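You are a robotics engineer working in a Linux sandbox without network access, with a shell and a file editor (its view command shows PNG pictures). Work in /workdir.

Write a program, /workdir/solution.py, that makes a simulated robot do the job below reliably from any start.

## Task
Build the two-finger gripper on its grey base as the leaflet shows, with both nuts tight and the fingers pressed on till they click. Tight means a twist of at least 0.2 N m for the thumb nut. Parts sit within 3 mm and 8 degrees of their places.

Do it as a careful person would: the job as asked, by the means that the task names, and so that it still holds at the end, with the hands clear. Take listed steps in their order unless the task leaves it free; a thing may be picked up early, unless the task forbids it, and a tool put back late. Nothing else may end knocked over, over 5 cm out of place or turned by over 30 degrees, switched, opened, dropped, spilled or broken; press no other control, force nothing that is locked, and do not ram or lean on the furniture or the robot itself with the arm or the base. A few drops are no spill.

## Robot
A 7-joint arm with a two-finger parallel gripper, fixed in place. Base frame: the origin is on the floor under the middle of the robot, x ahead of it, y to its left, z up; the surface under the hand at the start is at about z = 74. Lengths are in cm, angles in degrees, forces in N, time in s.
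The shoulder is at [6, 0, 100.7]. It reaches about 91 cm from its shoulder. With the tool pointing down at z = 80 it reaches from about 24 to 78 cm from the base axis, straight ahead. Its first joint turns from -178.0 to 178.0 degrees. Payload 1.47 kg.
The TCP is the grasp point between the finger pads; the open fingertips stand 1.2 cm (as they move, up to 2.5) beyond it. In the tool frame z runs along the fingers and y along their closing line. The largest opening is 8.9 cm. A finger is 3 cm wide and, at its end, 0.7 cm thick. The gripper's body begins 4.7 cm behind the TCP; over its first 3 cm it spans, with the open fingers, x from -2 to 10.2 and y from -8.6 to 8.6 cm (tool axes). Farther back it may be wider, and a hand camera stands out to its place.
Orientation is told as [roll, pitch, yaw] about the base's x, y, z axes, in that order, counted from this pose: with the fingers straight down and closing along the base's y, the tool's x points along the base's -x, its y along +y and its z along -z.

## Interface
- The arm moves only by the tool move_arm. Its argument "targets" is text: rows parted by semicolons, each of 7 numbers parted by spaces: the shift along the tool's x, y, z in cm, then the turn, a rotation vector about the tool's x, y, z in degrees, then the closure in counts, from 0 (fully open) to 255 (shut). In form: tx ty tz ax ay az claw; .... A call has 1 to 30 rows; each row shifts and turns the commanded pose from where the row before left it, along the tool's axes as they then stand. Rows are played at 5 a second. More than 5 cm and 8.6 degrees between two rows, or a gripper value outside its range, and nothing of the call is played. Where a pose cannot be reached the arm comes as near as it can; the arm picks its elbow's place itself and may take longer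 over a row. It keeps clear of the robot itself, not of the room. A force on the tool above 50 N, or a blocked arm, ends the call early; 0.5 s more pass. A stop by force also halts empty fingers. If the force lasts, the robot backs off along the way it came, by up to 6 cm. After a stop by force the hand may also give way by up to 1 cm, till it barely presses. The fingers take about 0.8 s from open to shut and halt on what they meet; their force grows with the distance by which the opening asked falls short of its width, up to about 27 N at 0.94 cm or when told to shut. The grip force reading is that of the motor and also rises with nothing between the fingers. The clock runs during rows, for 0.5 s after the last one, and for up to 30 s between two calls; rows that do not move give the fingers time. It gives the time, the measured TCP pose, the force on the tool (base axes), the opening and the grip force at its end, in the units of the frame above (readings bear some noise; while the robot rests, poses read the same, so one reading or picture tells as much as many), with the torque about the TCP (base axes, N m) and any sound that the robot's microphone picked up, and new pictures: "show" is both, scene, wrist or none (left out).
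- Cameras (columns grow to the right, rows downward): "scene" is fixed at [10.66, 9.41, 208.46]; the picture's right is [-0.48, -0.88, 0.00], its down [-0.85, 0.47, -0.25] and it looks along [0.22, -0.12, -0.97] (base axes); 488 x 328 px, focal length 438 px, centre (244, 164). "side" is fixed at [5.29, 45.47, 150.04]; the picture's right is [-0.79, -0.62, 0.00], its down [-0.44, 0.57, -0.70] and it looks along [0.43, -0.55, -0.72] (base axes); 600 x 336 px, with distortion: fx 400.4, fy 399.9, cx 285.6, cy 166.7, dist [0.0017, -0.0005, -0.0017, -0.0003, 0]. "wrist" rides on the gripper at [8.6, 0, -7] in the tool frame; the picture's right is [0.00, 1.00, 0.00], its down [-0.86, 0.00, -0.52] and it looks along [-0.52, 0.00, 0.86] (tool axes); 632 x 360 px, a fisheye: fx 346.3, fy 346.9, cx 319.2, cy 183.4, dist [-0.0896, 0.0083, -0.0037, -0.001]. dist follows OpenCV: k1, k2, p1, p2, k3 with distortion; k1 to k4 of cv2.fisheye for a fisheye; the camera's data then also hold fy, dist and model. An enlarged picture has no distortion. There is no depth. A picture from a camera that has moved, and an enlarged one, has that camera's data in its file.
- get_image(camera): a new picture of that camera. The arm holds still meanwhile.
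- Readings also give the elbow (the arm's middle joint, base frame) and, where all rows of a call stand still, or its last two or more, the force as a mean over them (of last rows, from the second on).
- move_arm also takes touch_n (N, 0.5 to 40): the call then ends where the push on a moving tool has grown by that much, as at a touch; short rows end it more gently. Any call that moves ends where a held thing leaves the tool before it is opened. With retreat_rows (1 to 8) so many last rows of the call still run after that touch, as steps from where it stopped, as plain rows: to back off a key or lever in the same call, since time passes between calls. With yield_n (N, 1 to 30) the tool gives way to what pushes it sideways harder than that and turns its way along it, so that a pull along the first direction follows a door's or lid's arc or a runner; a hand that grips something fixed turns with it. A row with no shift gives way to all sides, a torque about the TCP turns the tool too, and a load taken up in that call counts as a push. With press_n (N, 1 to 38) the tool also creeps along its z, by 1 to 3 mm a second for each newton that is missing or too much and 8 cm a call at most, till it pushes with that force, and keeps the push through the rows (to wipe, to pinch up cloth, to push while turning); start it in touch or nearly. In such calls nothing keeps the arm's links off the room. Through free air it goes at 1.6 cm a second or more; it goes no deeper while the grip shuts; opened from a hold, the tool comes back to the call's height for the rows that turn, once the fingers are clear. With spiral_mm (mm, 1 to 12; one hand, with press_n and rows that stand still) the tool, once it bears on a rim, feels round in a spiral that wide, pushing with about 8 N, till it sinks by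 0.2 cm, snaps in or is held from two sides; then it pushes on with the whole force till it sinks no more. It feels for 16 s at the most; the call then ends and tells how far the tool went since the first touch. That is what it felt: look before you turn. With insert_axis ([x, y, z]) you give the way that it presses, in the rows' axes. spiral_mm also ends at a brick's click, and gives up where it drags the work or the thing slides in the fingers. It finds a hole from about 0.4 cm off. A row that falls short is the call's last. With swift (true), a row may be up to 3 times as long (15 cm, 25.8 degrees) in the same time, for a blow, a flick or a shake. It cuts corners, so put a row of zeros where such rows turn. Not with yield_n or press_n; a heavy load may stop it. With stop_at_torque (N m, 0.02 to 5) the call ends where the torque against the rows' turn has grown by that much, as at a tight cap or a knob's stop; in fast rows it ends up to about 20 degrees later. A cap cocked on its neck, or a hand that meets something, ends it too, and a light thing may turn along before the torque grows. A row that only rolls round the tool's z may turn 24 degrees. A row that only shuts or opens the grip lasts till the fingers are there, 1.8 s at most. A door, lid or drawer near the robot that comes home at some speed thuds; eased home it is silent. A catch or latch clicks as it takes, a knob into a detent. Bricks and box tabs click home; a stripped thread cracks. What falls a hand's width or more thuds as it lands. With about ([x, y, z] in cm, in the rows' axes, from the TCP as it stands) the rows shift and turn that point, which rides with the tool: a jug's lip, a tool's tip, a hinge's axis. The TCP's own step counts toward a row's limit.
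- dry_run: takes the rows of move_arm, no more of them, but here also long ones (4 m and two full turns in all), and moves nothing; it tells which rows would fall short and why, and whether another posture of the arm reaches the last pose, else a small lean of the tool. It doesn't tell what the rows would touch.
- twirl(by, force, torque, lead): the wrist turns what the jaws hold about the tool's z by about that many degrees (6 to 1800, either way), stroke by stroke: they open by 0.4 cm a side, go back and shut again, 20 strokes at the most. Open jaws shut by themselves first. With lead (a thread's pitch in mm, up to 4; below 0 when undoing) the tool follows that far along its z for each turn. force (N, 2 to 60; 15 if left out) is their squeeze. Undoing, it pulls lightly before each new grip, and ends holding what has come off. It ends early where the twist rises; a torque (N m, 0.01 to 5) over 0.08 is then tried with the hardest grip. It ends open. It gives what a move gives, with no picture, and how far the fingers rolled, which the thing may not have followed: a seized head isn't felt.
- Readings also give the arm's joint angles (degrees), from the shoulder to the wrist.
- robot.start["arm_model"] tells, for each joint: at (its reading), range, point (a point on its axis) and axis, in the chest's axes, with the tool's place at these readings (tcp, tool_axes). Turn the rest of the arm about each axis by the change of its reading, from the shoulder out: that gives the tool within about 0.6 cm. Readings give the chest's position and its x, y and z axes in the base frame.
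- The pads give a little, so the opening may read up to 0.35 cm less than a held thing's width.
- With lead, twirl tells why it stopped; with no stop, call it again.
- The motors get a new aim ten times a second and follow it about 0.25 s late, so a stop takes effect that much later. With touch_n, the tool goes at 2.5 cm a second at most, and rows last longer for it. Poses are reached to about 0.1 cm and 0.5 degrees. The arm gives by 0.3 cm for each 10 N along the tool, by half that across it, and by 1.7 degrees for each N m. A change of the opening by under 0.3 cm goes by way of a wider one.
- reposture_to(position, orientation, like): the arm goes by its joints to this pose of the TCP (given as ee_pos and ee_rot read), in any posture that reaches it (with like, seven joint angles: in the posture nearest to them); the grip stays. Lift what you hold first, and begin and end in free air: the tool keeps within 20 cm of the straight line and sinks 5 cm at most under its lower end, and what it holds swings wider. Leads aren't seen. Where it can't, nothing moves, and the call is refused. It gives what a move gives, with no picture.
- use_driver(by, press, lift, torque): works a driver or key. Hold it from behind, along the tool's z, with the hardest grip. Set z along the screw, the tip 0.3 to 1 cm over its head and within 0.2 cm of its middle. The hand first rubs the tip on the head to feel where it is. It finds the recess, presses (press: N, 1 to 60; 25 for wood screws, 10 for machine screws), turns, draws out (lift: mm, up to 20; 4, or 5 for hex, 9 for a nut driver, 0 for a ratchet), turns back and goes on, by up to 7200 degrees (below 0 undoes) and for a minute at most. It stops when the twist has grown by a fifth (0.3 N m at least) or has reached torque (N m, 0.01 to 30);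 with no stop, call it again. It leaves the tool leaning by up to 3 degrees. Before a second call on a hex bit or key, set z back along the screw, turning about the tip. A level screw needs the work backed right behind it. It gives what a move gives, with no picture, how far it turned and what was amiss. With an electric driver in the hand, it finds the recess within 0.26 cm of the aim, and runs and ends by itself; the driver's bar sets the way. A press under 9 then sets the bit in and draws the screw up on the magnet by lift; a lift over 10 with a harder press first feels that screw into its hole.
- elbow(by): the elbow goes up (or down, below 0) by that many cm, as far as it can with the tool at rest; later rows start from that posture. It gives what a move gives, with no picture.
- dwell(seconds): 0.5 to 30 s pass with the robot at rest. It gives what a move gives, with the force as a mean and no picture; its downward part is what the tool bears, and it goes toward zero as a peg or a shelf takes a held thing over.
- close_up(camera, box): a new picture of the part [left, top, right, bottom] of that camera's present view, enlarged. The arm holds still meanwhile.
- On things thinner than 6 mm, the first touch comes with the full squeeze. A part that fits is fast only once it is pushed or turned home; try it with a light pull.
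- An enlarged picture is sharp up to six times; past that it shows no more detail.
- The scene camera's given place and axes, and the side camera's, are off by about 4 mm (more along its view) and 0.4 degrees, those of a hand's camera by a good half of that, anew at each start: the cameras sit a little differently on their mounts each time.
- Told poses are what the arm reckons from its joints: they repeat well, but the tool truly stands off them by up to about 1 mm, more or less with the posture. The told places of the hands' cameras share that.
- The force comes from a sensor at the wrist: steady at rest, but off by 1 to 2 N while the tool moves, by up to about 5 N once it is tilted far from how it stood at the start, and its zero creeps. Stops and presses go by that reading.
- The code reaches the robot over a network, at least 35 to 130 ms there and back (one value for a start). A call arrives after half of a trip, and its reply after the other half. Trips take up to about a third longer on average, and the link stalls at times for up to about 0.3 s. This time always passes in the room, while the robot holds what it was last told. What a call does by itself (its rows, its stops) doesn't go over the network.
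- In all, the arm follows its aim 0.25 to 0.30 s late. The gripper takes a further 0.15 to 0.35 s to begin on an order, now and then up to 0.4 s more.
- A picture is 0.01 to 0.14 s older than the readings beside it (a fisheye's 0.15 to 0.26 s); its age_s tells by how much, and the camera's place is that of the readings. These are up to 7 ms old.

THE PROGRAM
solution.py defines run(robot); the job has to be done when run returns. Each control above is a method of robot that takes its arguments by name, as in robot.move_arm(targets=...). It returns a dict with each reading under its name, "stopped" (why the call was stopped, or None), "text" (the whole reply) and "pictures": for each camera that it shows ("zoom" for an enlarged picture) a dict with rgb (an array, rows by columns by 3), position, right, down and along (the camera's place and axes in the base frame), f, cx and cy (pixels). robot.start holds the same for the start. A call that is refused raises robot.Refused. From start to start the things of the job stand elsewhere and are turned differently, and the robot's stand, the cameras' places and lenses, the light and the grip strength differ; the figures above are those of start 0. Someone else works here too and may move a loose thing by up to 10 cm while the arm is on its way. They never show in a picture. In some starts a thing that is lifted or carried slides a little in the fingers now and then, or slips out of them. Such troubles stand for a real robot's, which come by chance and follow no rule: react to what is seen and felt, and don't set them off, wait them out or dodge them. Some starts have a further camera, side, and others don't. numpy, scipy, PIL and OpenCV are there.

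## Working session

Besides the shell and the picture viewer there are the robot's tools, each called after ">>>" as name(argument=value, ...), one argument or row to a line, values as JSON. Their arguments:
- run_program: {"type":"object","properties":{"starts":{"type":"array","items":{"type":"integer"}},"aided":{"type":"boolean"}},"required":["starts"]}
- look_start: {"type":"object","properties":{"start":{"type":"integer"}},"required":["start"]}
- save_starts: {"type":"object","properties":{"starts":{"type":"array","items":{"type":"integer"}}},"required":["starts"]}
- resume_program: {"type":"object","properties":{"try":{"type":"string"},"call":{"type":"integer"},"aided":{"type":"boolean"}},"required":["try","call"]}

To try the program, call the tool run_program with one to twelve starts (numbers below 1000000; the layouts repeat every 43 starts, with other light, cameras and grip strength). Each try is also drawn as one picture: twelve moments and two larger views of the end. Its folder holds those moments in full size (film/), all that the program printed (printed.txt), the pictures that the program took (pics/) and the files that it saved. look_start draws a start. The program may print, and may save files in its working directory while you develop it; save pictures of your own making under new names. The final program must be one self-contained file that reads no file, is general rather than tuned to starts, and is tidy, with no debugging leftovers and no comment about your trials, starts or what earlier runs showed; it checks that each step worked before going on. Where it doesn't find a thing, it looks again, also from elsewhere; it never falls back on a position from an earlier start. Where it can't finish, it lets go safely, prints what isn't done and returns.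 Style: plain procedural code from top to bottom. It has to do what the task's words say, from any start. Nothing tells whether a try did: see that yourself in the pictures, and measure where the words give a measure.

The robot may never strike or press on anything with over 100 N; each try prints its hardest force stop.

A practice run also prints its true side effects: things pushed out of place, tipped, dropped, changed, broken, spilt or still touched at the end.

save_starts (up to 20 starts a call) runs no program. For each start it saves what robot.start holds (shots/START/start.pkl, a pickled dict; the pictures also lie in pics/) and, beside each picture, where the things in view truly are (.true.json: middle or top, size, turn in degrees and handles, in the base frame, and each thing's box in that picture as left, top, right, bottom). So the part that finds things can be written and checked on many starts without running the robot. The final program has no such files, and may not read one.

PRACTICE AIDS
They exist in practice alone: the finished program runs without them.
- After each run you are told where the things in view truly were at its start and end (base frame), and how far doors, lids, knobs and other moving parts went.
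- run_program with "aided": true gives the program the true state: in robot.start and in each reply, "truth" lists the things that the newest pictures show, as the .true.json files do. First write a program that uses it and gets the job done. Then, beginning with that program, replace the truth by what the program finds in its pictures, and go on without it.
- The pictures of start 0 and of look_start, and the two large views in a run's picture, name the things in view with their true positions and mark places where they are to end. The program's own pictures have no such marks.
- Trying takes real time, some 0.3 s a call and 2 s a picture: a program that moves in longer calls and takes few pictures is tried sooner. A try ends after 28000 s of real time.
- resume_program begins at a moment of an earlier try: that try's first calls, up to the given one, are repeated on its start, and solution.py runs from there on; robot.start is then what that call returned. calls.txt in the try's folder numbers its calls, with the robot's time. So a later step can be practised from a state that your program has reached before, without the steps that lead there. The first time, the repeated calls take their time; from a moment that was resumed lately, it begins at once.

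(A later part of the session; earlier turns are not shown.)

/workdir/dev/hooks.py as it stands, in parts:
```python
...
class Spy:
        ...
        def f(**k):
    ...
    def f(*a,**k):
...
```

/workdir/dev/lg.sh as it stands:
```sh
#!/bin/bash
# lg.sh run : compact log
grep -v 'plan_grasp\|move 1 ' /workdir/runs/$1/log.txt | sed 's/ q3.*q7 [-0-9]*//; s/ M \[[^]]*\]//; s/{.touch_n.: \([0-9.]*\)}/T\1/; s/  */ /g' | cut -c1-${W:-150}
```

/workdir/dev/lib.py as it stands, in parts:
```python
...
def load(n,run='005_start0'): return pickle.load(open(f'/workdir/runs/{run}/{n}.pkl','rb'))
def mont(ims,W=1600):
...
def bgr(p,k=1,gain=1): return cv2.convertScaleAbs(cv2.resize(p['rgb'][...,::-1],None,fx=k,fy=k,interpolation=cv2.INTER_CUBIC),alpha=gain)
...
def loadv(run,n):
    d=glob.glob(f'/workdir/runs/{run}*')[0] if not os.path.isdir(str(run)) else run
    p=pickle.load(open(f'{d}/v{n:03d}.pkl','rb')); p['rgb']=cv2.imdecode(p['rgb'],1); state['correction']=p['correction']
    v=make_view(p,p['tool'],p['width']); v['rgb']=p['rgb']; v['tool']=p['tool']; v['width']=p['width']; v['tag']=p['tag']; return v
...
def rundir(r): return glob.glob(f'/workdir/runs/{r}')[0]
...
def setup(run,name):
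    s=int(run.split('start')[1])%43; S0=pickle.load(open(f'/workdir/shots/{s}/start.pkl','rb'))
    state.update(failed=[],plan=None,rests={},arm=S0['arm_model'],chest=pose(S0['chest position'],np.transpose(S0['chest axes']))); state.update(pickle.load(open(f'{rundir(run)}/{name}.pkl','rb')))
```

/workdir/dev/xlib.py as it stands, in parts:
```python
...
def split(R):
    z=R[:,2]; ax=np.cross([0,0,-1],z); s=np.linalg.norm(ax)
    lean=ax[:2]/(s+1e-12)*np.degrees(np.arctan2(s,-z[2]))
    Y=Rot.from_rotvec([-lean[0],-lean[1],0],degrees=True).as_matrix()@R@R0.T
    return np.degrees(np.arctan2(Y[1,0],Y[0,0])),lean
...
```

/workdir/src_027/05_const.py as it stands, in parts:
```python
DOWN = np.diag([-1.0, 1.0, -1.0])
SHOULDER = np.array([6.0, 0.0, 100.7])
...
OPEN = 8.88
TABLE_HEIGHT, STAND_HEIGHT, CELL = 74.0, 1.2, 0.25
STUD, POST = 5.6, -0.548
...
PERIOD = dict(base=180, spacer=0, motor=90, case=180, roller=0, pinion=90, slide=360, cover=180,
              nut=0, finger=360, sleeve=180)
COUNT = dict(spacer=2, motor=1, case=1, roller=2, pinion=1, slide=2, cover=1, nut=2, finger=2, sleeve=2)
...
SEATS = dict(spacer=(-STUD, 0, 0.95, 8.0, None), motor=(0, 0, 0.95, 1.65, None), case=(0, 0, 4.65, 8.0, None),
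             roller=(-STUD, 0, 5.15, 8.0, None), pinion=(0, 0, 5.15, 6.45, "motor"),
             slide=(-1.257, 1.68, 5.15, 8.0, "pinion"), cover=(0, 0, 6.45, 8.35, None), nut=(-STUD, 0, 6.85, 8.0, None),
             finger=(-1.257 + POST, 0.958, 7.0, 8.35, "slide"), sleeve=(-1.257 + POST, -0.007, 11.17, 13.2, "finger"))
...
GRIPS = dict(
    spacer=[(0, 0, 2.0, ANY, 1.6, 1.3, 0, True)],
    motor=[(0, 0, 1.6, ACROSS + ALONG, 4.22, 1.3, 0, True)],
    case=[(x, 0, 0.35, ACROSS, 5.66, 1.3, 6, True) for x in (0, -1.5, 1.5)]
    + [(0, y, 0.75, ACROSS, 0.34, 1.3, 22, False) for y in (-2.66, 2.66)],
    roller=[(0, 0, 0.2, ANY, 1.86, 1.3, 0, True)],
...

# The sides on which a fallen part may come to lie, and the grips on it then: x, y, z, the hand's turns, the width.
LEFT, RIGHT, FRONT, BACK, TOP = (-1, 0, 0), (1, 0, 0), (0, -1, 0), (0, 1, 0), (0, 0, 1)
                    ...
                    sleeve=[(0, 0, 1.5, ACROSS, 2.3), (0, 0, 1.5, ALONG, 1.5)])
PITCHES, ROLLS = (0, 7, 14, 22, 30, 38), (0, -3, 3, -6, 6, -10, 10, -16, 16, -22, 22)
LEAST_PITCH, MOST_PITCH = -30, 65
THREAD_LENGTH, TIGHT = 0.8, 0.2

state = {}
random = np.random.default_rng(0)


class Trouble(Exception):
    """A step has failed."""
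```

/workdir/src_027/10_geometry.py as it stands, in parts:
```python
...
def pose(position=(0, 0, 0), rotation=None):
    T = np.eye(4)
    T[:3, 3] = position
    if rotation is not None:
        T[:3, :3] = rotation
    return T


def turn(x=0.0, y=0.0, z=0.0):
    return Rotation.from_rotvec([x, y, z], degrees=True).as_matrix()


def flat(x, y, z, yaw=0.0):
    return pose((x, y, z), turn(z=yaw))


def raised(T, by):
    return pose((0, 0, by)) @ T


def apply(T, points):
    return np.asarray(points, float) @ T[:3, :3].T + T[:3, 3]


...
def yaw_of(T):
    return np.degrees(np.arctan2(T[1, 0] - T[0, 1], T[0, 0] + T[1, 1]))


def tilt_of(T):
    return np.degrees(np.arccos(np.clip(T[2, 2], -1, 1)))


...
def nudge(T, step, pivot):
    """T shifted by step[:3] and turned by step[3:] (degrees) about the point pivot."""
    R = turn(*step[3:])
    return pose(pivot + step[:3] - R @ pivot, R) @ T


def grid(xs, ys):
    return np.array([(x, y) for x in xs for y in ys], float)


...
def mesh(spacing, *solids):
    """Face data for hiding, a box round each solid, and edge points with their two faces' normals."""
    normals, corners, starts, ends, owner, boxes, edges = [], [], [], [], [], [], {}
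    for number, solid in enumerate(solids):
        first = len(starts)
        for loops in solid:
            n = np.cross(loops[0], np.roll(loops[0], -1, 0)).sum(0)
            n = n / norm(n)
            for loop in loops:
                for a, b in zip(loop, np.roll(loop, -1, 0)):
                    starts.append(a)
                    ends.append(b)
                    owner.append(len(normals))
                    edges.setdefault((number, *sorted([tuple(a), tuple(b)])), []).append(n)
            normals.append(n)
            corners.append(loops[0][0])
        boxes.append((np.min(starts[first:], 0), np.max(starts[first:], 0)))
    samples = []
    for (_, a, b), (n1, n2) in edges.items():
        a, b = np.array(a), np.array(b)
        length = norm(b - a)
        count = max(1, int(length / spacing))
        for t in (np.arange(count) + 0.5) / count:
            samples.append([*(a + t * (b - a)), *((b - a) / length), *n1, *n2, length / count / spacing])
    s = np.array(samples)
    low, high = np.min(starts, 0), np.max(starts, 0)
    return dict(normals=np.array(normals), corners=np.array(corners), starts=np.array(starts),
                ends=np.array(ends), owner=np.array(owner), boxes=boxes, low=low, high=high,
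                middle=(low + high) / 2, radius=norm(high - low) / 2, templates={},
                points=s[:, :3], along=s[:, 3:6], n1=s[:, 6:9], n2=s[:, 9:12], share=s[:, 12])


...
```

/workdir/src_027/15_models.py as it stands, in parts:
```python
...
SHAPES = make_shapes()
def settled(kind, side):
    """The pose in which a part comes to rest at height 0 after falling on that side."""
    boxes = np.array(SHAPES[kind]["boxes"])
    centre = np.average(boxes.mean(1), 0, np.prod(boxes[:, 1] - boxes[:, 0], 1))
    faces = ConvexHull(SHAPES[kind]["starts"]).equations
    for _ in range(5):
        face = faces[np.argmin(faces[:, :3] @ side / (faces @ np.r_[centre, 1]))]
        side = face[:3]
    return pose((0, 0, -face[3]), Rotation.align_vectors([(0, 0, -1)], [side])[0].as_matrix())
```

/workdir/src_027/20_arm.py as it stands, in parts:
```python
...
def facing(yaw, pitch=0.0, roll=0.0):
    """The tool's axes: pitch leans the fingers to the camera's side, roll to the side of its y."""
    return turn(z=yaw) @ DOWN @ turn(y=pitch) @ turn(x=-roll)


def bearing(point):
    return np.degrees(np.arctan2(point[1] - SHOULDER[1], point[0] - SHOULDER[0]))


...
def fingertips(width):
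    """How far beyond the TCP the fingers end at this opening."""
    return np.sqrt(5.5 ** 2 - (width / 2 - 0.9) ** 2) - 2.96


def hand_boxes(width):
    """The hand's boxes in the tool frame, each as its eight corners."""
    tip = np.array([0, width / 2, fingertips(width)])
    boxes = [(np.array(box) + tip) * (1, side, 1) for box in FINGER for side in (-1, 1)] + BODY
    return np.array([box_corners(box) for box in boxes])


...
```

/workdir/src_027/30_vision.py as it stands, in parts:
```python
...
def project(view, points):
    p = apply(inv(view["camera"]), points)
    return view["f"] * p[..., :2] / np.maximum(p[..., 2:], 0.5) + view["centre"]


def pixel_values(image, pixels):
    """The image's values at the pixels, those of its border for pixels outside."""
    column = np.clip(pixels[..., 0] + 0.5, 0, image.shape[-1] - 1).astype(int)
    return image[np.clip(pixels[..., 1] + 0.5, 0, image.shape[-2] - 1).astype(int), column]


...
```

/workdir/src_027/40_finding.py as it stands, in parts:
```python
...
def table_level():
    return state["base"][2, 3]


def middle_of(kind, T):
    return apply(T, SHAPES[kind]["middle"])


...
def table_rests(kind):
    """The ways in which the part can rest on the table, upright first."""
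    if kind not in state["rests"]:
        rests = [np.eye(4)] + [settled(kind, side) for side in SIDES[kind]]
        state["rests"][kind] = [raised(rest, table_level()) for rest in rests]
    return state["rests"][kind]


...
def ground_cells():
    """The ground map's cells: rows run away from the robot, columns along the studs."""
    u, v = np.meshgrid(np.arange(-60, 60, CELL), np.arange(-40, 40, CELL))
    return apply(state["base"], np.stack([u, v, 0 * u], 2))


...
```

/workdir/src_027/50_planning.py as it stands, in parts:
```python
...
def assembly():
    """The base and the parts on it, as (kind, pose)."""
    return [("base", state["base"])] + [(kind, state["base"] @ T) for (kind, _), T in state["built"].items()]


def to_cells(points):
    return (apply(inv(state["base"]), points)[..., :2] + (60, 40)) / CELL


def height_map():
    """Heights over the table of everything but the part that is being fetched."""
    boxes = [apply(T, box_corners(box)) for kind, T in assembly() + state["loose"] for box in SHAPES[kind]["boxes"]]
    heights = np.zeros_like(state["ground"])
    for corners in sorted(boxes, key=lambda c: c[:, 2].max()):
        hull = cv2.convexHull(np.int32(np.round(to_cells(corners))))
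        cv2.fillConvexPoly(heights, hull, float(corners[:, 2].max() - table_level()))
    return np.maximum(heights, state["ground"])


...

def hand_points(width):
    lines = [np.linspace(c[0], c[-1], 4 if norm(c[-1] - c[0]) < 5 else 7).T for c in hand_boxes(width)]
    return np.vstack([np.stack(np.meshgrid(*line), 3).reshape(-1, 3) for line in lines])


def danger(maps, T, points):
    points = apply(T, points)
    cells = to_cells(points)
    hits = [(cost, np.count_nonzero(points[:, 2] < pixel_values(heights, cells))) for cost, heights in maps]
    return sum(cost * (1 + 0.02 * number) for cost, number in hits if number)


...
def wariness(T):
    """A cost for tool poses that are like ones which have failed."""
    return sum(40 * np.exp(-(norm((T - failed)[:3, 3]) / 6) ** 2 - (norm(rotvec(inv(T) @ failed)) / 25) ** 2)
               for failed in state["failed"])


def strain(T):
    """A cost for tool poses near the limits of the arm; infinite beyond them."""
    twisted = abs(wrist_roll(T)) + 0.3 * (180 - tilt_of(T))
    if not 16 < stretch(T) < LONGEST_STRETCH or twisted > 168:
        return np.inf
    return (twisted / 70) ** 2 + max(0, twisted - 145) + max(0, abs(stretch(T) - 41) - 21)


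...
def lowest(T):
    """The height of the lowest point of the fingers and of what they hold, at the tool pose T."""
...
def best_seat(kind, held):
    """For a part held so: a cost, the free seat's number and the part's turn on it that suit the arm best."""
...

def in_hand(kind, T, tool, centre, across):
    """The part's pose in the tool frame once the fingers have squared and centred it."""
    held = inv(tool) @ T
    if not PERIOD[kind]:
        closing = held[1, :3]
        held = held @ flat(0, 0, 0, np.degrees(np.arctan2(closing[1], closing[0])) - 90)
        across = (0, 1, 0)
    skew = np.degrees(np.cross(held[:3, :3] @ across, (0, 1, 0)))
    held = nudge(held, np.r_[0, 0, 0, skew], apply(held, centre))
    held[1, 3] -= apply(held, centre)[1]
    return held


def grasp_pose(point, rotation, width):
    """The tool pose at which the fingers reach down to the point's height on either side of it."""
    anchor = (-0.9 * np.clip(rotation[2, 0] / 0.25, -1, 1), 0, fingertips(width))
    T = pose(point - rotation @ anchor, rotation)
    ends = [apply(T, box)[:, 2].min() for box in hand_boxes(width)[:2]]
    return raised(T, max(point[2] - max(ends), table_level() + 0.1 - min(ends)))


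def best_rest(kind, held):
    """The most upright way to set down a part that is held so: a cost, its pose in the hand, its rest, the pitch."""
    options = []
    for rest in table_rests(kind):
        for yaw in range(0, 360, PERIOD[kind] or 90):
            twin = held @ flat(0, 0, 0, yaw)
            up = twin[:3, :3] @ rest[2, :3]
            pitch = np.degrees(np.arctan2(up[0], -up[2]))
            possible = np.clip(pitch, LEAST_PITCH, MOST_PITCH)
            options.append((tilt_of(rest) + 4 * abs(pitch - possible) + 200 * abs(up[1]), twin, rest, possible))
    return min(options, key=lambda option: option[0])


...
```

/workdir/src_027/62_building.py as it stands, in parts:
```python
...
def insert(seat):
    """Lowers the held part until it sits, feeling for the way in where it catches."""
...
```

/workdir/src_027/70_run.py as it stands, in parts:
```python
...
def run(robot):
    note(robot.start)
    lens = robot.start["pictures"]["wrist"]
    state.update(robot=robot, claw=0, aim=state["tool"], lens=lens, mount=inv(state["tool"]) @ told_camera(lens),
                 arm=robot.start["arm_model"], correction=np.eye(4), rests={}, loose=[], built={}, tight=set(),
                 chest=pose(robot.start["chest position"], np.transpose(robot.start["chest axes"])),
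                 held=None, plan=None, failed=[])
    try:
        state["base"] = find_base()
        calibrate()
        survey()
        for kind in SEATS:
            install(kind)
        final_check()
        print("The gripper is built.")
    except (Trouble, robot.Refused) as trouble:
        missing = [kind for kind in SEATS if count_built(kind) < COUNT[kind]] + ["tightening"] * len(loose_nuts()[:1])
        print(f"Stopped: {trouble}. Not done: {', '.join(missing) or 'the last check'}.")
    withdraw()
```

```bash
cd /workdir/dev; cat > t8.py <<'E'
exec(open('/workdir/dev/lib.py').read())
ims=[]
for run,pts in (('025_start15',[(3.18,-15.13,.73),(-16.88,-.09,1.2)]),('025_start17',[(10.02,-12.07,1.2)])):
    d=rundir(run); tags=[(int(f[-7:-4]),pickle.load(open(f,'rb'))['tag']) for f in sorted(glob.glob(d+'/v*.pkl'))]
    fs=[n for (n,t),(m,u) in zip(tags[1:],tags) if t=='find_again' and u!='find_again'][-len(pts):]
    print(run,fs)
    for n,p in zip(fs,pts):
        B=pickle.load(open(f'{d}/v{n:03d}.pkl','rb'))['st']['base']
        for m in range(n,n+4):
            v=loadv(d,m); c=np.clip(project(v,apply(B,p)).astype(int),60,572); im=bgr(v,gain=1.5)[c[1]-60:c[1]+60,c[0]-60:c[0]+60]
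            ims.append(cv2.resize(im,(360,360),interpolation=cv2.INTER_CUBIC))
cv2.imwrite('/tmp/a.png',mont(ims,1440))
E
python t8.py; W=140 ./lg.sh 025_start15 | sed -n '/^\[559 /,/^\[685 /p' | grep -v '  *\. ' | head -70
```

```text
025_start15 [111, 127]
025_start17 [105]
[559 t1090] search sleeve tilt 0 3 views [0.37, 0.32, 0.25, 0.2] [ 3.2 -15.6 0.7]
[559 t1090] search sleeve tilt 90 3 views [0.65, 0.64, 0.64, 0.63] [ 3.2 -15.2 0.8]
[559 t1090] search sleeve tilt 90 3 views [0.37, 0.36, 0.34, 0.33] [ 2.9 -15.1 0.7]
[559 t1090] search sleeve tilt 180 3 views [0.24, 0.24, 0.15, 0.15] [ 3.4 -14.4 1.1]
[559 t1090] TRUTH sleeve [ 3.18 -15.13 0.73] yaw 90.7 tilt 90 [74.0, 75.5]
[559 t1090] TRUTH sleeve [-16.1 -9.3 1.23] yaw 28.7 tilt 0 [74.0, 76.4]
[559 t1090] take sleeve
[559 t1090] -> 3.37 -14.64 2.92 | 12.6 10.0 -102.7 2.3 [0. 0. 1.5] False lean 14 stretch 27.3 danger 0
[562 t1096] search sleeve v 114 [0.84, 0.59, 0.48, 0.43] [0.01 0.01 0. ]
[562 t1096] -> 3.37 -14.63 2.92 | 12.6 10.0 -102.8 2.3 [0. 0. 1.5] False lean 14 stretch 27.3 danger 0
[562 t1096] reach_for sleeve
[565 t1105] fit sleeve v 115 0.83 [ 0.01 -0.05 0.02] [ 0.2 -0.3 -0.1]
[566 t1107] put_down
[566 t1107] plan_put_down
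[566 t1107] -> 20.47 -10.10 2.96 | -20.3 2.2 166.5 lean 14 part tilt 90 danger 0
[572 t1125] take sleeve
[572 t1125] -> 20.78 -10.17 3.04 | 43.5 -4.7 162.3 2.3 [0. 0. 1.5] False lean 30 stretch 47.8 danger 0
[575 t1128] search sleeve v 116 [0.86, 0.63, 0.5, 0.43] [0. 0.05 0.01]
[575 t1128] -> 20.74 -10.13 3.04 | 43.5 -4.6 162.5 2.3 [0. 0. 1.5] False lean 30 stretch 47.9 danger 0
[575 t1128] reach_for sleeve
[578 t1138] fit sleeve v 117 0.81 [ 0.04 -0.01 0.06] [-0.1 -0. 0. ]
[579 t1139] put_down
[579 t1139] plan_put_down
[579 t1139] -> 21.64 -11.49 2.57 | 22.1 57.1 -38.3 lean 60 part tilt 0 danger 0
[585 t1160] take sleeve
[585 t1160] -> 20.00 -10.00 3.36 | 0.0 0.0 -42.3 2.3 [0. 0. 0.8] True lean 0 stretch 42.7 danger 0
[590 t1166] search sleeve v 118 [0.91, 0.91, 0.25, 0.15] [-0.09 -0.17 0.08]
[590 t1166] -> 20.05 -10.18 3.44 | 0.0 0.0 -41.9 2.3 [0. 0. 0.8] True lean 0 stretch 42.6 danger 0
[590 t1166] reach_for sleeve
[593 t1175] fit sleeve v 119 0.84 [ 0.07 -0.07 -0.04] [-0.4 -0. -0.1]
[594 t1177] build_in
[594 t1177] line_up 1 180
[598 t1185] fit sleeve v 120 0.84 [0.03 0. 0.06] [-0.2 -0.5 -0.6]
[598 t1185] fit sleeve v 120 0.84 [0.03 0. 0.05] [-0.1 -0.5 -0.5]
[598 t1185] fit cover v 120 0.80 [-0.04 0.02 0.01] [ 0. 0. -0.]
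[598 t1185] fit finger v 120 0.81 [ 0.01 -0.01 0.07] [0. 0. 0.8]
[600 t1186] fit sleeve v 121 0.81 [ 0.01 -0.01 0.02] [-0. 0.1 0.2]
[600 t1186] fit sleeve v 121 0.79 [ 0.01 -0.01 0.02] [-0. 0.1 0.2]
[600 t1186] fit cover v 121 0.77 [ 0.01 -0.01 -0.01] [0. 0. 0.]
[600 t1186] fit finger v 121 0.77 [0. 0.01 0.04] [0. 0. 0.7]
[601 t1188] insert
[605 t1195] fit sleeve v 122 0.81 [ 0.06 -0.05 -0.07] [ 0.4 -0.4 0.4]
[605 t1195] fit sleeve v 122 0.80 [ 0.05 -0.05 -0.05] [ 0.1 -0.3 0.2]
[605 t1195] take_up_play sleeve 1
[606 t1195] fit cover v 123 0.78 [0.02 0.03 0.01] [ 0. 0. -0.1]
[606 t1195] fit sleeve v 123 0.77 [-0.03 -0.03 0.03] [ 0. 0. -0.]
[608 t1199] confirm sleeve 1
[610 t1200] fit cover v 124 0.78 [-0.03 -0.03 -0. ] [0. 0. 0.]
[610 t1200] fit sleeve v 124 0.71 [ 0.02 -0.1 0.06] [0. 0. 0.]
[610 t1200] TRUTH sleeve [ 1.86 0.03 12.42] yaw -0.3 tilt 0 [85.2, 87.6]
[610 t1200] TRUTH sleeve [-16.07 -9.29 1.22] yaw 28.7 tilt 0 [74.0, 76.4]
[610 t1200] take sleeve
[610 t1200] -> -16.11 -9.22 3.67 | 3.7 6.3 -61.1 1.5 [0. 0. 0.8] False lean 7 stretch 36.8 danger 33
[613 t1205] search sleeve v 125 [0.89, 0.24, 0.22, 0.12] [ 0.02 0.01 -0.08]
[613 t1205] -> -16.10 -9.19 3.59 | 3.7 6.3 -60.9 1.5 [0. 0. 0.8] False lean 7 stretch 36.8 danger 33
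[613 t1205] reach_for sleeve
[616 t1214] fit sleeve v 126 0.88 [-0. -0.08 -0.04] [-0.2 0.1 -0. ]
[617 t1216] put_down
[617 t1216] plan_put_down
[617 t1216] -> -16.03 -3.87 3.44 | 4.8 6.1 -75.6 lean 7 part tilt 0 danger 0
[620 t1221] TROUBLE the sleeve has slipped out of the fingers
[620 t1221] TRUTH sleeve [ 1.86 0.03 12.42] yaw -0.3 tilt 0 [85.2, 87.6]
[620 t1221] TRUTH sleeve [-16.88 -0.09 1.22] yaw 14.7 tilt 180 [74.0, 76.4]
[621 t1223] find_again sleeve
[631 t1234] search sleeve tilt 0 3 views [0.58, 0.58, 0.58, 0.35] [-16.8 -0.2 1.2]
[631 t1234] search sleeve tilt 90 3 views [0.29, 0.28, 0.28, 0.27] [-16.5 -0.2 0.9]
[631 t1234] search sleeve tilt 90 3 views [0.59, 0.59, 0.59, 0.58] [-16.8 -0.2 1.2]
[631 t1234] search sleeve tilt 180 3 views [0.79, 0.78, 0.78, 0.78] [-16.8 -0.2 1.1]
[631 t1234] TRUTH sleeve [ 1.86 0.03 12.42] yaw -0.3 tilt 0 [85.2, 87.6]
[631 t1234] TRUTH sleeve [-16.88 -0.09 1.22] yaw 14.7 tilt 180 [74.0, 76.4]
```

View /tmp/a.png

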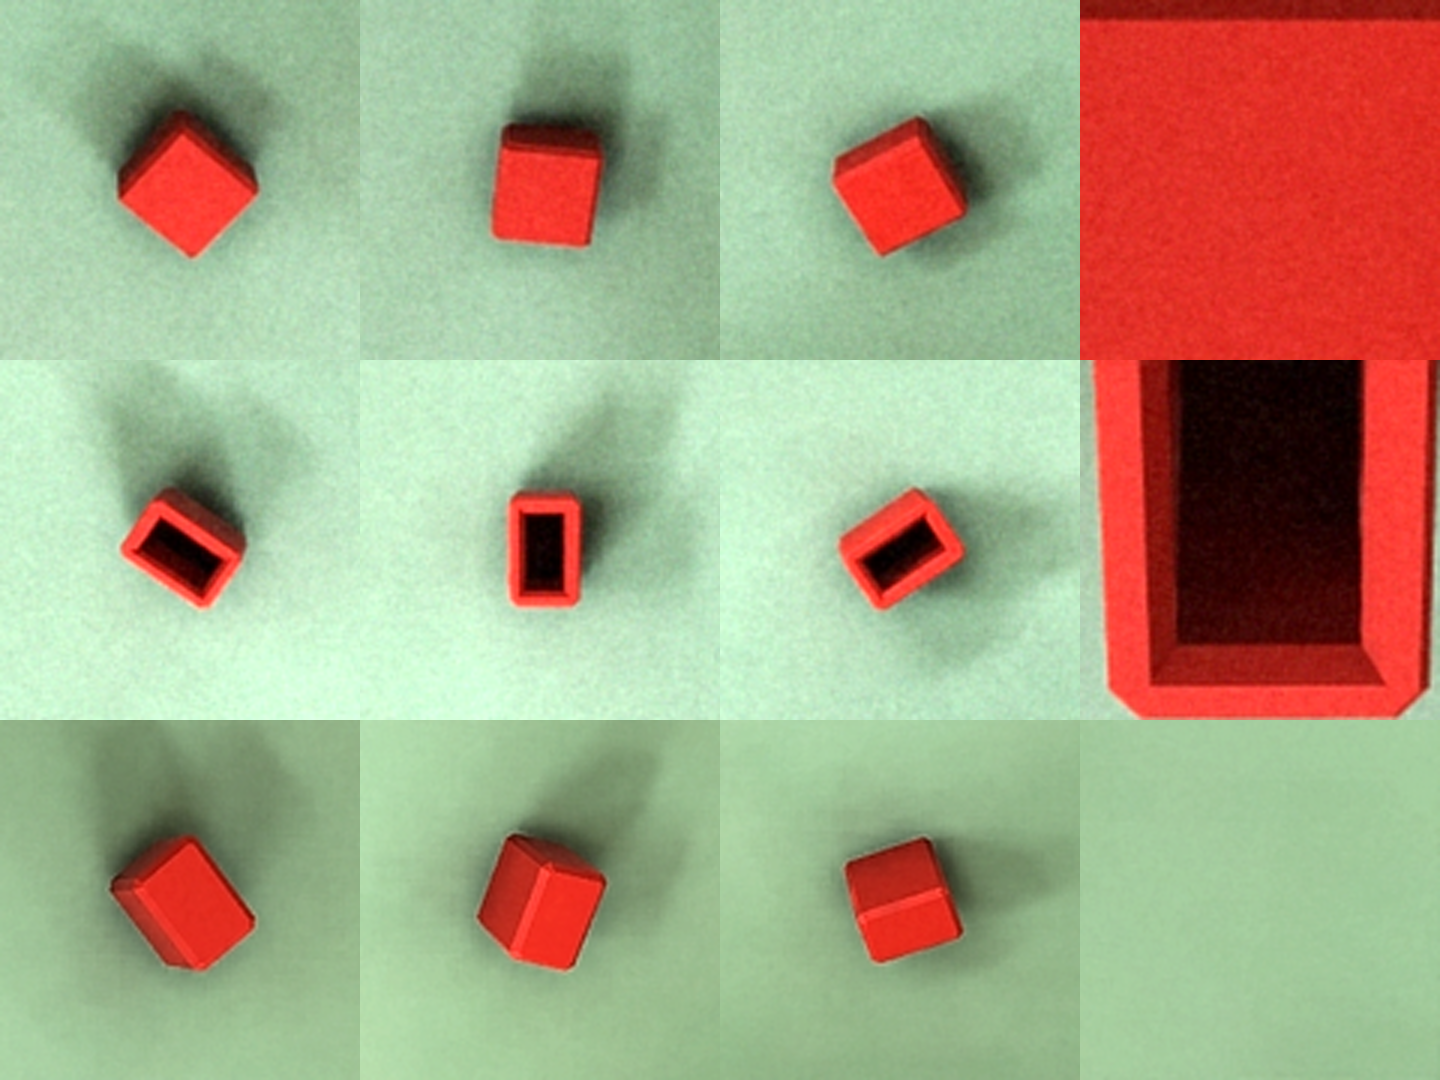

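```bash
cd /workdir; python - <<'E'
import re
def sub(f,a,b,n=1):
    s=open(f).read(); assert s.count(a)>=1,(f,a); open(f,'w').write(s.replace(a,b) if n==0 else s.replace(a,b,n))
def between(f,a,b,new):
    s=open(f).read(); i=s.index(a); j=s.index(b,i) if b else len(s); open(f,'w').write(s[:i]+new+s[j:])
between('src/05_const.py','# The sides on which a fallen','THREAD_LENGTH','''PITCHES, ROLLS = (0, 7, 14, 22, 30, 38), (0, -3, 3, -6, 6, -10, 10, -16, 16, -22, 22)

# Grips on a part that lies or leans anyhow: the point between the gripped faces, the turns (about the part's z,
# then x) that bring y square to them, and their length, distance apart and height.
ROUND, ENDWISE = [(yaw, 0) for yaw in range(0, 360, 30)], [(0, 90), (0, -90)]
FRONTWISE, SIDEWISE = [(0, 0), (180, 0)], [(90, 0), (270, 0)]
LOOSE_GRIPS = dict(
    spacer=[((0, 0, 1.85), ROUND, (0.4, 1.6, 3.7)), ((0, 0, 1.85), ENDWISE, (1.2, 3.7, 1.2))],
    motor=[((0, 0, 1.78), FRONTWISE + SIDEWISE, (3.2, 4.22, 3.55))],
    case=[((0, 0, 0.9), FRONTWISE, (14, 5.66, 1.79))] + [((0, y, 1.2), FRONTWISE, (14, 0.34, 1.2)) for y in (-2.66, 2.66)],
    roller=[((0, 0, 0.6), ROUND, (0.5, 1.86, 1.19)), ((0, 0, 0.6), ENDWISE, (1.4, 1.19, 1.4))],
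    pinion=[((0, 0, 0.57), [(yaw + 15, 0) for yaw, _ in ROUND], (0.8, 2.75, 1.14)),
            ((0, 0, 1.72), ROUND, (0.5, 1.7, 1.1)), ((0, 0, 1.15), ENDWISE, (1.2, 2.29, 1.2))],
    slide=[((0, 0.25, 0.55), SIDEWISE, (0.96, 7.35, 1.11)), ((0, 0.03, 0.55), FRONTWISE, (7, 1.41, 1.11)),
           ((0, 0.25, 0.55), ENDWISE, (7.3, 1.11, 0.96)), ((POST, 0.25, 2.5), FRONTWISE, (0.8, 0.81, 1.3))],
    cover=[((0, 0, 0.2), FRONTWISE, (13.6, 5.71, 0.4))],
    nut=[((0, 0, 1.8), ROUND, (0.5, 2.55, 1.2)), ((0, 0, 1.2), ENDWISE, (1.2, 2.4, 1.2))],
    finger=[((0, -0.965, 3.2), FRONTWISE, (0.8, 1.61, 6)), ((0, -0.965, 3.9), SIDEWISE, (1.6, 0.8, 4.6)),
            ((0, 0.88, 0.8), SIDEWISE, (1.66, 1.91, 1.6)), ((0, 0.8, 0.8), ENDWISE, (1.9, 1.61, 1.7))],
    sleeve=[((0, 0, 1.15), FRONTWISE, (1.2, 2.3, 2.2)), ((0, 0, 1.15), SIDEWISE, (2.0, 1.5, 2.2)),
            ((0, 0, 1.2), ENDWISE, (1.2, 2.39, 2.0))])
LOOSE_PITCHES = (-30, -22, -12, 0, 15, 30, 45, 60)
LEAST_PITCH, MOST_PITCH, REGRIP_COST = -31, 65, 50

# The sides on which a fallen part may come to lie, the tilt at which it topples, and the parts that have no up or down.
LEFT, RIGHT, FRONT, BACK, TOP = (-1, 0, 0), (1, 0, 0), (0, -1, 0), (0, 1, 0), (0, 0, 1)
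SIDES = dict(spacer=[RIGHT], motor=[RIGHT], case=[RIGHT, TOP], roller=[RIGHT], pinion=[(1, 0.27, 0), TOP],
             slide=[FRONT, BACK], cover=[], nut=[RIGHT, TOP], finger=[LEFT, RIGHT, FRONT, BACK], sleeve=[RIGHT, BACK, TOP])
TOPPLING = dict(spacer=20, motor=40, case=40, roller=50, pinion=50, slide=25, cover=40, nut=30, finger=15, sleeve=30)
REVERSIBLE = ("spacer", "roller", "cover")
''')
sub('src/10_geometry.py','a box round each solid','the corners of each solid')
sub('src/10_geometry.py','owner, boxes, edges = [], [], [], [], [], [], {}','owner, pieces, edges = [], [], [], [], [], [], {}')
sub('src/10_geometry.py','boxes.append((np.min(starts[first:], 0), np.max(starts[first:], 0)))','pieces.append(np.unique(starts[first:], axis=0))')
sub('src/10_geometry.py','boxes=boxes','pieces=pieces')
sub('src/15_models.py','''    boxes = np.array(SHAPES[kind]["boxes"])
    centre = np.average(boxes.mean(1), 0, np.prod(boxes[:, 1] - boxes[:, 0], 1))
''','''    pieces = SHAPES[kind]["pieces"]
    centre = np.average([piece.mean(0) for piece in pieces], 0, [ConvexHull(piece).volume for piece in pieces])
''')
s=open('src/15_models.py').read()
open('src/15_models.py','w').write(s.rstrip('\n')+'''


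def flipped(axis, pivot):
    """Half a turn round one of a part's axes, laid through the pivot."""
    return nudge(np.eye(4), 180 * np.eye(6)[3 + axis], pivot)


def twins(kind):
    """The motions after which a part's outline is as before."""
    turns = [flat(0, 0, 0, yaw) for yaw in range(0, 360, 30 if kind == "pinion" else PERIOD[kind] or 180)]
    return turns + [flipped(1, SHAPES[kind]["middle"]) @ T for T in turns if kind in REVERSIBLE]

''')
sub('src/20_arm.py','@ DOWN @ turn(y=pitch) @ turn(x=-roll)','@ DOWN @ turn(x=-roll) @ turn(y=pitch)')

# ---- planning
f='src/50_planning.py'
between(f,'def height_map','def hand_points','''def height_map(without=()):
    """Heights over the table of all known things but those given and the part that is being fetched."""
    things = assembly() + [thing for thing in state["loose"] if not any(thing is other for other in without)]
    pieces = [apply(T, piece) for kind, T in things for piece in SHAPES[kind]["pieces"]]
    heights = np.zeros_like(state["ground"])
    for corners in sorted(pieces, key=lambda c: c[:, 2].max()):
        hull = cv2.convexHull(np.int32(np.round(to_cells(corners))))
        cv2.fillConvexPoly(heights, hull, float(corners[:, 2].max() - table_level()))
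    return np.maximum(heights, state["ground"])


def danger_maps(*without):
    """Pairs of a cost and the heights under which the hand incurs it, for ever wider margins."""
    heights, maps = height_map(without), []
    for margin, cost in ((0.0, 200), (0.3, 100), (0.6, 20), (1.0, 6), (2.0, 2)):
        disc = cv2.getStructuringElement(cv2.MORPH_ELLIPSE, (2 * round(margin / CELL) + 1,) * 2)
        wide = cv2.dilate(heights, disc)
        maps.append((cost, table_level() + wide + margin * (wide > 0)))
    return maps


''')
between(f,'def in_hand','def grasp_pose','''def in_hand(kind, T, tool, centre, across):
    """The part's pose in the tool frame once the fingers have squared and centred it."""
    held = inv(tool) @ T
    skew = np.degrees(np.cross(held[:3, :3] @ across, (0, 1, 0)))
    held = nudge(held, np.r_[0, 0, 0, skew], apply(held, centre))
    held[1, 3] -= apply(held, centre)[1]
    if not PERIOD[kind]:
        x, y = held[1 if abs(across[2]) < 0.5 else 0, :2]
        held = held @ flat(0, 0, 0, np.degrees(np.arctan2(y, x)) - 90)
    return held


''')
between(f,'def best_rest',None,'''def awkwardness(pitch, roll):
    """A cost for a hand that leans close to the table."""
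    return (pitch / (12 if pitch > 0 else 7)) ** 2 + (roll / 6) ** 2


def ways_down(kind, held):
    """The ways to set down a part that is held so: a cost that grows with its tilt, its turn in the hand, its rest,
    the hand's pitch and roll."""
    for rest, twin in [(rest, held @ twin) for rest in table_rests(kind) for twin in state["twins"][kind]]:
        up = twin[:3, :3] @ rest[2, :3]
        exact, roll = np.degrees([np.arctan2(up[0], -up[2]), np.arcsin(np.clip(up[1], -1, 1))])
        for short in (0, 0.2, 0.4, 0.6) if abs(roll) < 25 else ():
            pitch = exact - np.sign(exact) * short * TOPPLING[kind]
            if LEAST_PITCH < pitch <= MOST_PITCH and pitch * exact >= 0:
                yield 1.2 * tilt_of(rest) + awkwardness(pitch, roll) + 70 * short ** 2, twin, rest, pitch, roll


def fall(kind, held, width, pitch, roll):
    """How far a part that is held so falls if it is let go, as low as the fingers get, with the hand leaning so."""
    up = facing(0, pitch, roll)[2]
    ends = grid((-1.5, 1.5), (-width / 2 - 0.7, width / 2 + 0.7)) @ up[:2] + fingertips(width) * up[2]
    return max(0.0, (apply(held, SHAPES[kind]["starts"]) @ up).min() - ends.min())


def upright_grasps(kind, T):
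    """The grasps on a part that stands upright, each with a cost."""
    for x, y, z, yaws, width, spare, most_roll, final in GRIPS[kind] if tilt_of(T) < 10 else ():
        point, rolls = apply(T, (x, y, z)), [roll for roll in ROLLS if abs(roll) <= most_roll]
        for yaw, (pitch, roll) in [(yaw, lean) for yaw in yaws for lean in grid(PITCHES, rolls)]:
            tool = grasp_pose(point, T[:3, :3] @ facing(yaw, pitch, roll), width)
            grasp = dict(tool=tool, width=width, opening=min(OPEN, width + spare), centre=(x, y, z),
                         across=turn(z=yaw)[:, 1], final=final and not pitch and not roll)
            shallow = max(apply(tool, box)[:, 2].min() for box in hand_boxes(width)[:2]) - point[2]
            cost = 0.3 * pitch + abs(roll) + abs(x) * (kind in ("case", "cover")) + 60 * max(0, shallow - 0.4)
            if grasp["final"]:
                yield cost + best_seat(kind, in_hand(kind, T, tool, (x, y, z), grasp["across"]))[0], grasp
            else:
                yield cost + REGRIP_COST + 5 * (not final), grasp


def pad_poses(patch, level, pitch, width):
    """Tool poses, pitched from the axes level, that bring the pads over the patch in various ways, clear of the table."""
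    rotation, middle = level @ turn(y=pitch), patch.mean(0)
    sideways, _, downward = ((patch - middle) @ level).T
    ends = hand_boxes(width)[:2].reshape(-1, 3) @ rotation[2]
    for side in np.linspace(sideways.min() - 0.6, sideways.max() + 0.6, 7):
        for depth in (0.7, 1.2, 1.9, 2.8):
            T = pose(middle + level @ (side, 0, downward.min() + depth), rotation)
            T = T @ pose((1.5 * np.sign(pitch), 0, -fingertips(width)))
            lift = max(0, table_level() + 0.1 - T[2, 3] - ends.min())
            yield pose(level[:, 2] * lift / level[2, 2]) @ T
            if lift:
                break


def hold_cost(kind, held, patch, area, width):
    """A cost for a part held so by a patch of that area: infinite if the pads miss it or the hand fouls the part."""
    tip, (x, _, z) = fingertips(width), apply(held, patch).T
    under = (abs(x) < 1.4) & (z < tip - 0.27) & (z > tip - 2.1)
    x, y, z = apply(held, SHAPES[kind]["points"]).T
    fouled = (abs(x) < 1.6) & (z < tip + 0.05) & (abs(abs(y) - width / 2 - 1.0) < 0.85) | (z < -4.2)
    if under.mean() * area < 0.15 or fouled.any():
        return np.inf
    return 6 / (under.mean() * area) + 3 * norm(patch[under].mean(0) - SHAPES[kind]["middle"])


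def loose_grasps(kind, T):
    """The grasps on a part in any pose, each with a cost that tells how upright it can be set down from there."""
    spin = 0 if PERIOD[kind] else np.degrees(np.arctan2(T[2, 1], T[2, 0]))
    for centre, turns, (length, width, height) in LOOSE_GRIPS[kind]:
        face = np.insert(grid(*np.outer((length, height), np.linspace(-0.46, 0.46, 12))), 1, 0, 1)
        for frame in [pose(centre, turn(z=spin + yaw) @ turn(x=tip)) for yaw, tip in turns]:
            patch, across, way = apply(frame, face), frame[:3, 1], (T @ frame)[:3, 1]
            yaw, slope = np.degrees([np.arctan2(-way[0], way[1]), np.arcsin(np.clip(way[2], -1, 1))])
            rolls = [roll for roll in {round(slope), round(slope - np.clip(slope, -18, 18))} if abs(roll) < 33]
            for roll, pitch in grid(rolls if PERIOD[kind] or abs(slope) < 20 or across[2] else (), LOOSE_PITCHES):
                down = None
                for tool in pad_poses(apply(T, patch), facing(yaw, 0, roll), pitch, width):
                    held = in_hand(kind, T, tool, centre, across)
                    cost = hold_cost(kind, held, apply(inv(held) @ inv(tool) @ T, patch), length * height, width)
                    down = down or min(ways_down(kind, held), key=lambda way: way[0], default=(np.inf,))
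                    if cost + down[0] < np.inf:
                        cost += down[0] + 600 / TOPPLING[kind] * fall(kind, held, width, *down[3:])
                        yield (cost + REGRIP_COST + awkwardness(pitch, roll) + 0.5 * abs(slope - roll),
                               dict(tool=tool, width=width, opening=min(OPEN, width + 1.3), centre=centre,
                                    across=across, final=False))


def cheapest(options, maps, least=np.inf):
    """Of options (cost, dict with tool and opening): the cheapest under least once arm and surroundings count."""
    options, best = [(cost + strain(raised(way["tool"], 2)), way) for cost, way in options], None
    for cost, way in sorted(options, key=lambda option: option[0]):
        if cost < least:
            cost += danger(maps, way["tool"], hand_points(way["opening"])) + wariness(way["tool"])
        if cost < least:
            least, best = cost, way
    return least, best


def best_grasp(kind, T, maps):
    """A cost and the best way to take the part; "final" tells whether it can be built in from that grip."""
    cost, grasp = cheapest(upright_grasps(kind, T), maps)
    if cost > 120:
        cost, better = cheapest(loose_grasps(kind, T), maps, cost)
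        grasp = better or grasp
    return cost, grasp


def plan_grasp(kind, T):
    grasp = best_grasp(kind, T, danger_maps())[1]
    if not grasp:
        raise Trouble(f"the {kind} is out of reach")
    state["plan"] = grasp["tool"]
    return grasp


def next_thing(kind):
    """The loose thing to take next: the handiest part of this kind, or a neighbour that keeps the fingers from it."""
    options = [(best_grasp(*thing, danger_maps(thing))[0], thing) for thing in state["loose"] if thing[0] == kind]
    cost, thing = min(options, key=lambda option: option[0])
    options = [(cost, thing)]
    for other in state["loose"] if cost > 150 else ():
        gap = norm(middle_of(*other) - middle_of(*thing)) - SHAPES[other[0]]["radius"] - SHAPES[kind]["radius"]
        if other is not thing and gap < 5:
            freed = best_grasp(*thing, danger_maps(thing, other))[0]
            options.append((freed + 60 + 0.5 * best_grasp(*other, danger_maps(other))[0], other))
    return min(options, key=lambda option: option[0])[1]


def free_spots(near, room_needed):
    """Bare places on the table with their costs: roomy, within easy reach and close to the point near."""
    room = cv2.distanceTransform(np.uint8((height_map() == 0) & state["table"]), cv2.DIST_L2, 5)[::10, ::10] * CELL
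    cells = ground_cells()[::10, ::10]
    reach = norm((cells - SHOULDER)[..., :2], axis=2)
    cost = (0.5 * norm((cells - near)[..., :2], axis=2) + 15 * np.maximum(0, room_needed - room)
            + 5 * np.maximum(0, abs(reach - 52) - 12)).ravel()
    return [(cost[i], cells.reshape(-1, 3)[i]) for i in np.argsort(cost)[:150]]


def plan_put_down():
    """The tool pose at which to set the held part down, and the pose in which it then rests, handy for the next grasp."""
    kind, maps, plans = state["held"][0], danger_maps(), []
    middle = middle_of(*state["held"])
    spots = free_spots(apply(state["tool"], middle), SHAPES[kind]["radius"] + 4.5)
    ways = sorted(ways_down(*state["held"]), key=lambda way: way[0])
    for aside in range(-150, 151, 30):
        options = []
        for cost, held, rest, pitch, roll in {round(way[3] / 4): way for way in ways[::-1]}.values():
            level = facing(0, pitch, roll)
            height = table_level() - lowest(pose(rotation=level))
            cost += 600 / TOPPLING[kind] * fall(kind, held, state["width"], pitch, roll)
            for spot_cost, spot in spots:
                rotation = turn(z=bearing(spot) + 180 + aside) @ level
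                tool = pose(np.r_[(spot - rotation @ middle)[:2], height], rotation)
                options.append((cost + spot_cost, dict(tool=tool, opening=state["width"] + 1, held=held, rest=rest)))
        plans.append(cheapest(options, maps))
    least, best = np.inf, None
    for cost, way in sorted(plans, key=lambda plan: plan[0]):
        if cost < least:
            T = pose(rotation=turn(z=yaw_of(way["tool"] @ way["held"] @ inv(way["rest"])))) @ way["rest"]
            T = pose(np.r_[(apply(way["tool"], middle) - middle_of(kind, T))[:2], 0]) @ T
            cost += min(best_grasp(kind, T, maps)[0], 500) - 1.2 * tilt_of(T)
            least, best = (cost, (way["tool"], T)) if cost < least else (least, best)
    if not best:
        raise Trouble(f"there is no place to set the {kind} down")
    state["plan"] = best[0]
    return best
''')
sub('src/70_run.py','held=None, plan=None, failed=[])','held=None, plan=None, failed=[], twins={kind: twins(kind) for kind in COUNT})')
sub('dev/lib.py',"state.update(failed=[],plan=None,rests={},","state.update(failed=[],plan=None,rests={},twins={k:twins(k) for k in COUNT},")
sub('dev/lib.py',"'rb')))\n","'rb')))\n") 
E
cat >> dev/lib.py <<'E'
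_setup=setup
def setup(run,name): _setup(run,name); state['rests']={}
def first_state(run): return min(glob.glob(rundir(run)+'/state*.pkl'),key=lambda f:int(f.split('state')[-1][:-4])).split('/')[-1][:-4]
def leans(tool): up=tool[2,:3]; return f"p{np.degrees(np.arctan2(up[0],-up[2])):.0f} r{np.degrees(np.arcsin(up[1])):.0f}"
E
cat > dev/t9.py <<'E'
# offline: righting sequences for random fallen parts in real layouts
exec(open('/workdir/dev/lib.py').read())
rg=np.random.default_rng(int(sys.argv[1])); runs=[os.path.basename(d) for d in sorted(glob.glob('/workdir/runs/027_start*'))]
kinds=sys.argv[2].split(',') if len(sys.argv)>2 else list(COUNT)
for kind in kinds:
  for ri in range(1,len(SIDES[kind])+1):
    run=runs[rg.integers(len(runs))]; setup(run,first_state(run)); state.update(built={},held=None)
    order=list(SEATS); state['loose']=[t for t in state['loose'] if order.index(t[0])>order.index(kind)]
    H=height_map(); rest=table_rests(kind)[ri]
    while True:
        p=apply(state['base'],(rg.uniform(-22,22),rg.uniform(-16,9),0))
        T=flat(*p[:2],0,rg.uniform(0,360))@rest
        if pixel_values(H,to_cells(apply(T,SHAPES[kind]['points']))).max()==0: break
    state['loose'].append((kind,T)); out=f"{run[4:]} {kind} rest{ri} tilt {tilt_of(T):.0f} at {apply(inv(state['base']),p)[:2].round()}:"; t0=time.time()
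    for step in range(6):
        th=next_thing(kind); state['loose']=[o for o in state['loose'] if o is not th]
        c,g=best_grasp(*th,danger_maps())
        if g is None: out+=' NONE'; break
        out+=f"\n     {th[0]} c{c:.0f} w{g['width']} {leans(g['tool'])} d{danger(danger_maps(),g['tool'],hand_points(g['opening'])):.0f}"
        if g['final'] and th[0]==kind: out+=' FINAL'; break
        state.update(tool=g['tool'],width=g['width'],held=(th[0],in_hand(*th,g['tool'],g['centre'],g['across'])))
        t,T2=plan_put_down(); low=apply(t@state['held'][1],SHAPES[th[0]]['starts'])[:,2].min()-table_level()
        out+=f" -> {leans(t)} d{danger(danger_maps(),t,hand_points(g['width']+1)):.0f} fall {low:.2f} tilt {tilt_of(t@state['held'][1]):.0f}->{tilt_of(T2):.0f} at {apply(inv(state['base']),T2[:3,3])[:2].round()}"
        state['held']=None; state['loose'].append((th[0],T2))
    print(out.replace('\n     ',' | '),f'[{time.time()-t0:.0f}s]',flush=True)
E
cd dev; python t9.py 1
```

```text
start16 spacer rest1 tilt 90 at [ 20. -12.]: | spacer c114 w1.6 p-22 r0 d3 -> p64 r-0 d0 fall 0.00 tilt 176->0 at [ 35. -15.] | spacer c0 w1.6 p0 r0 d0 FINAL [1s]
start18 motor rest1 tilt 90 at [13. -8.]: | motor c102 w4.22 p45 r0 d2 -> p-29 r0 d0 fall 0.00 tilt 16->0 at [ 30. -12.] | motor c1 w4.22 p0 r0 d0 FINAL [1s]
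start6 case rest1 tilt 90 at [ -4. -11.]: | case c105 w5.66 p-22 r0 d0 -> p60 r-0 d0 fall 0.00 tilt 8->0 at [-28.  -8.] | case c2 w5.66 p0 r0 d0 FINAL [2s]
start12 case rest2 tilt 180 at [ 18. -15.]: | case c204 w5.66 p-22 r0 d2 -> p60 r-0 d0 fall -0.00 tilt 98->90 at [42.  5.] | case c108 w5.66 p-12 r0 d0 -> p54 r-0 d0 fall 0.00 tilt 24->0 at [42.  5.] | case c2 w5.66 p0 r0 d0 FINAL [4s]
start3 roller rest1 tilt 90 at [-19.   0.]: | roller c109 w1.86 p-12 r0 d0 -> p58 r0 d0 fall 0.87 tilt 20->0 at [-22.  -2.] | roller c-0 w1.86 p0 r0 d0 FINAL [1s]
start16 pinion rest1 tilt 90 at [ 4. -9.]: | pinion c151 w2.75 p0 r0 d20 -> p60 r-0 d0 fall 1.52 tilt 30->0 at [ 15. -10.] | pinion c2 w1.7 p0 r0 d0 FINAL [3s]
start18 pinion rest2 tilt 180 at [-14.   4.]: | pinion c204 w2.75 p60 r0 d0 -> p-20 r0 d0 fall 0.00 tilt 100->90 at [-15.   6.] | pinion c102 w2.75 p45 r0 d2 -> p-25 r0 d0 fall 0.01 tilt 20->0 at [-15.   5.] | pinion c1 w1.7 p0 r0 d0 FINAL [6s]
start18 slide rest1 tilt 90 at [-18.   5.]: | slide c120 w7.35 p60 r0 d2 -> p-20 r0 d0 fall 0.81 tilt 10->0 at [-18.   5.] | slide c0 w0.81 p0 r0 d0 FINAL [1s]
start3 slide rest2 tilt 90 at [-1. -9.]: | slide c189 w1.11 p15 r0 d13 -> p15 r-0 d0 fall -0.00 tilt 90->90 at [-16.   3.] | slide c132 w7.35 p60 r0 d0 -> p-20 r-0 d0 fall 1.17 tilt 10->0 at [-18.   3.] | slide c0 w0.81 p0 r0 d0 FINAL [3s]
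start6 nut rest1 tilt 90 at [-10. -11.]: | nut c165 w2.55 p-12 r0 d19 -> p60 r-0 d0 fall 0.19 tilt 18->0 at [ -5. -15.] | nut c0 w2.55 p0 r0 d0 FINAL [2s]
start3 nut rest2 tilt 180 at [ 20. -12.]: | nut c227 w2.55 p60 r0 d0 -> p-12 r6 d0 fall 0.00 tilt 108->90 at [ 23. -12.] | nut c104 w2.55 p60 r0 d2 -> p-24 r-0 d0 fall 0.00 tilt 6->0 at [ 22. -12.] | nut c-0 w2.55 p0 r0 d0 FINAL [3s]
start3 finger rest1 tilt 97 at [17. -5.]: | finger c175 w1.61 p0 r0 d0 -> p-0 r0 d0 fall 0.00 tilt 97->97 at [14. -5.] | finger c124 w1.61 p-30 r0 d0 -> p64 r-0 d0 fall 0.00 tilt 3->0 at [18. -5.] | finger c0 w1.61 p0 r0 d0 FINAL [3s]
start6 finger rest2 tilt 97 at [8. 7.]: | finger c159 w1.61 p-30 r0 d34 -> p64 r0 d0 fall 0.00 tilt 3->0 at [17. -2.] | finger c3 w1.61 p0 r0 d0 FINAL [1s]
start0 finger rest3 tilt 90 at [17.  1.]: | finger c111 w0.8 p-22 r0 d11 -> p65 r0 d0 fall 0.00 tilt 3->0 at [17. -5.] | finger c2 w1.61 p0 r0 d0 FINAL [1s]
start19 finger rest4 tilt 113 at [-13.   5.]: | finger c191 w0.8 p0 r0 d0 -> p0 r0 d0 fall 0.00 tilt 113->113 at [-14.   5.] | finger c191 w0.8 p0 r0 d0 -> p-0 r0 d0 fall 0.00 tilt 113->113 at [-14.   5.] | finger c191 w0.8 p0 r0 d0 -> p-0 r0 d0 fall 0.00 tilt 113->113 at [-14.   5.] | finger c191 w0.8 p0 r0 d0 -> p-0 r0 d0 fall 0.00 tilt 113->113 at [-14.   5.] | finger c191 w0.8 p0 r0 d0 -> p-0 r0 d0 fall 0.00 tilt 113->113 at [-14.   5.] | finger c191 w0.8 p0 r0 d0 -> p-0 r0 d0 fall 0.00 tilt 113->113 at [-14.   5.] [21s]
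start3 sleeve rest1 tilt 90 at [ 14. -12.]: | sleeve c167 w2.3 p60 r0 d35 -> p-18 r0 d0 fall 0.73 tilt 12->0 at [15. -8.] | sleeve c0 w2.3 p0 r0 d0 FINAL [1s]
start3 sleeve rest2 tilt 90 at [  8. -12.]: | sleeve c95 w1.5 p-22 r0 d0 -> p62 r0 d3 fall 0.00 tilt 6->0 at [15. -8.] | sleeve c1 w2.3 p0 r0 d0 FINAL [1s]
start14 sleeve rest3 tilt 180 at [-22.  -9.]: | sleeve c201 w1.5 p-22 r0 d0 -> p62 r0 d0 fall 0.00 tilt 96->90 at [-22. -11.] | sleeve c93 w1.5 p-22 r0 d0 -> p62 r0 d0 fall 0.00 tilt 6->0 at [-22. -10.] | sleeve c2 w2.3 p0 r0 d0 FINAL [2s]
```

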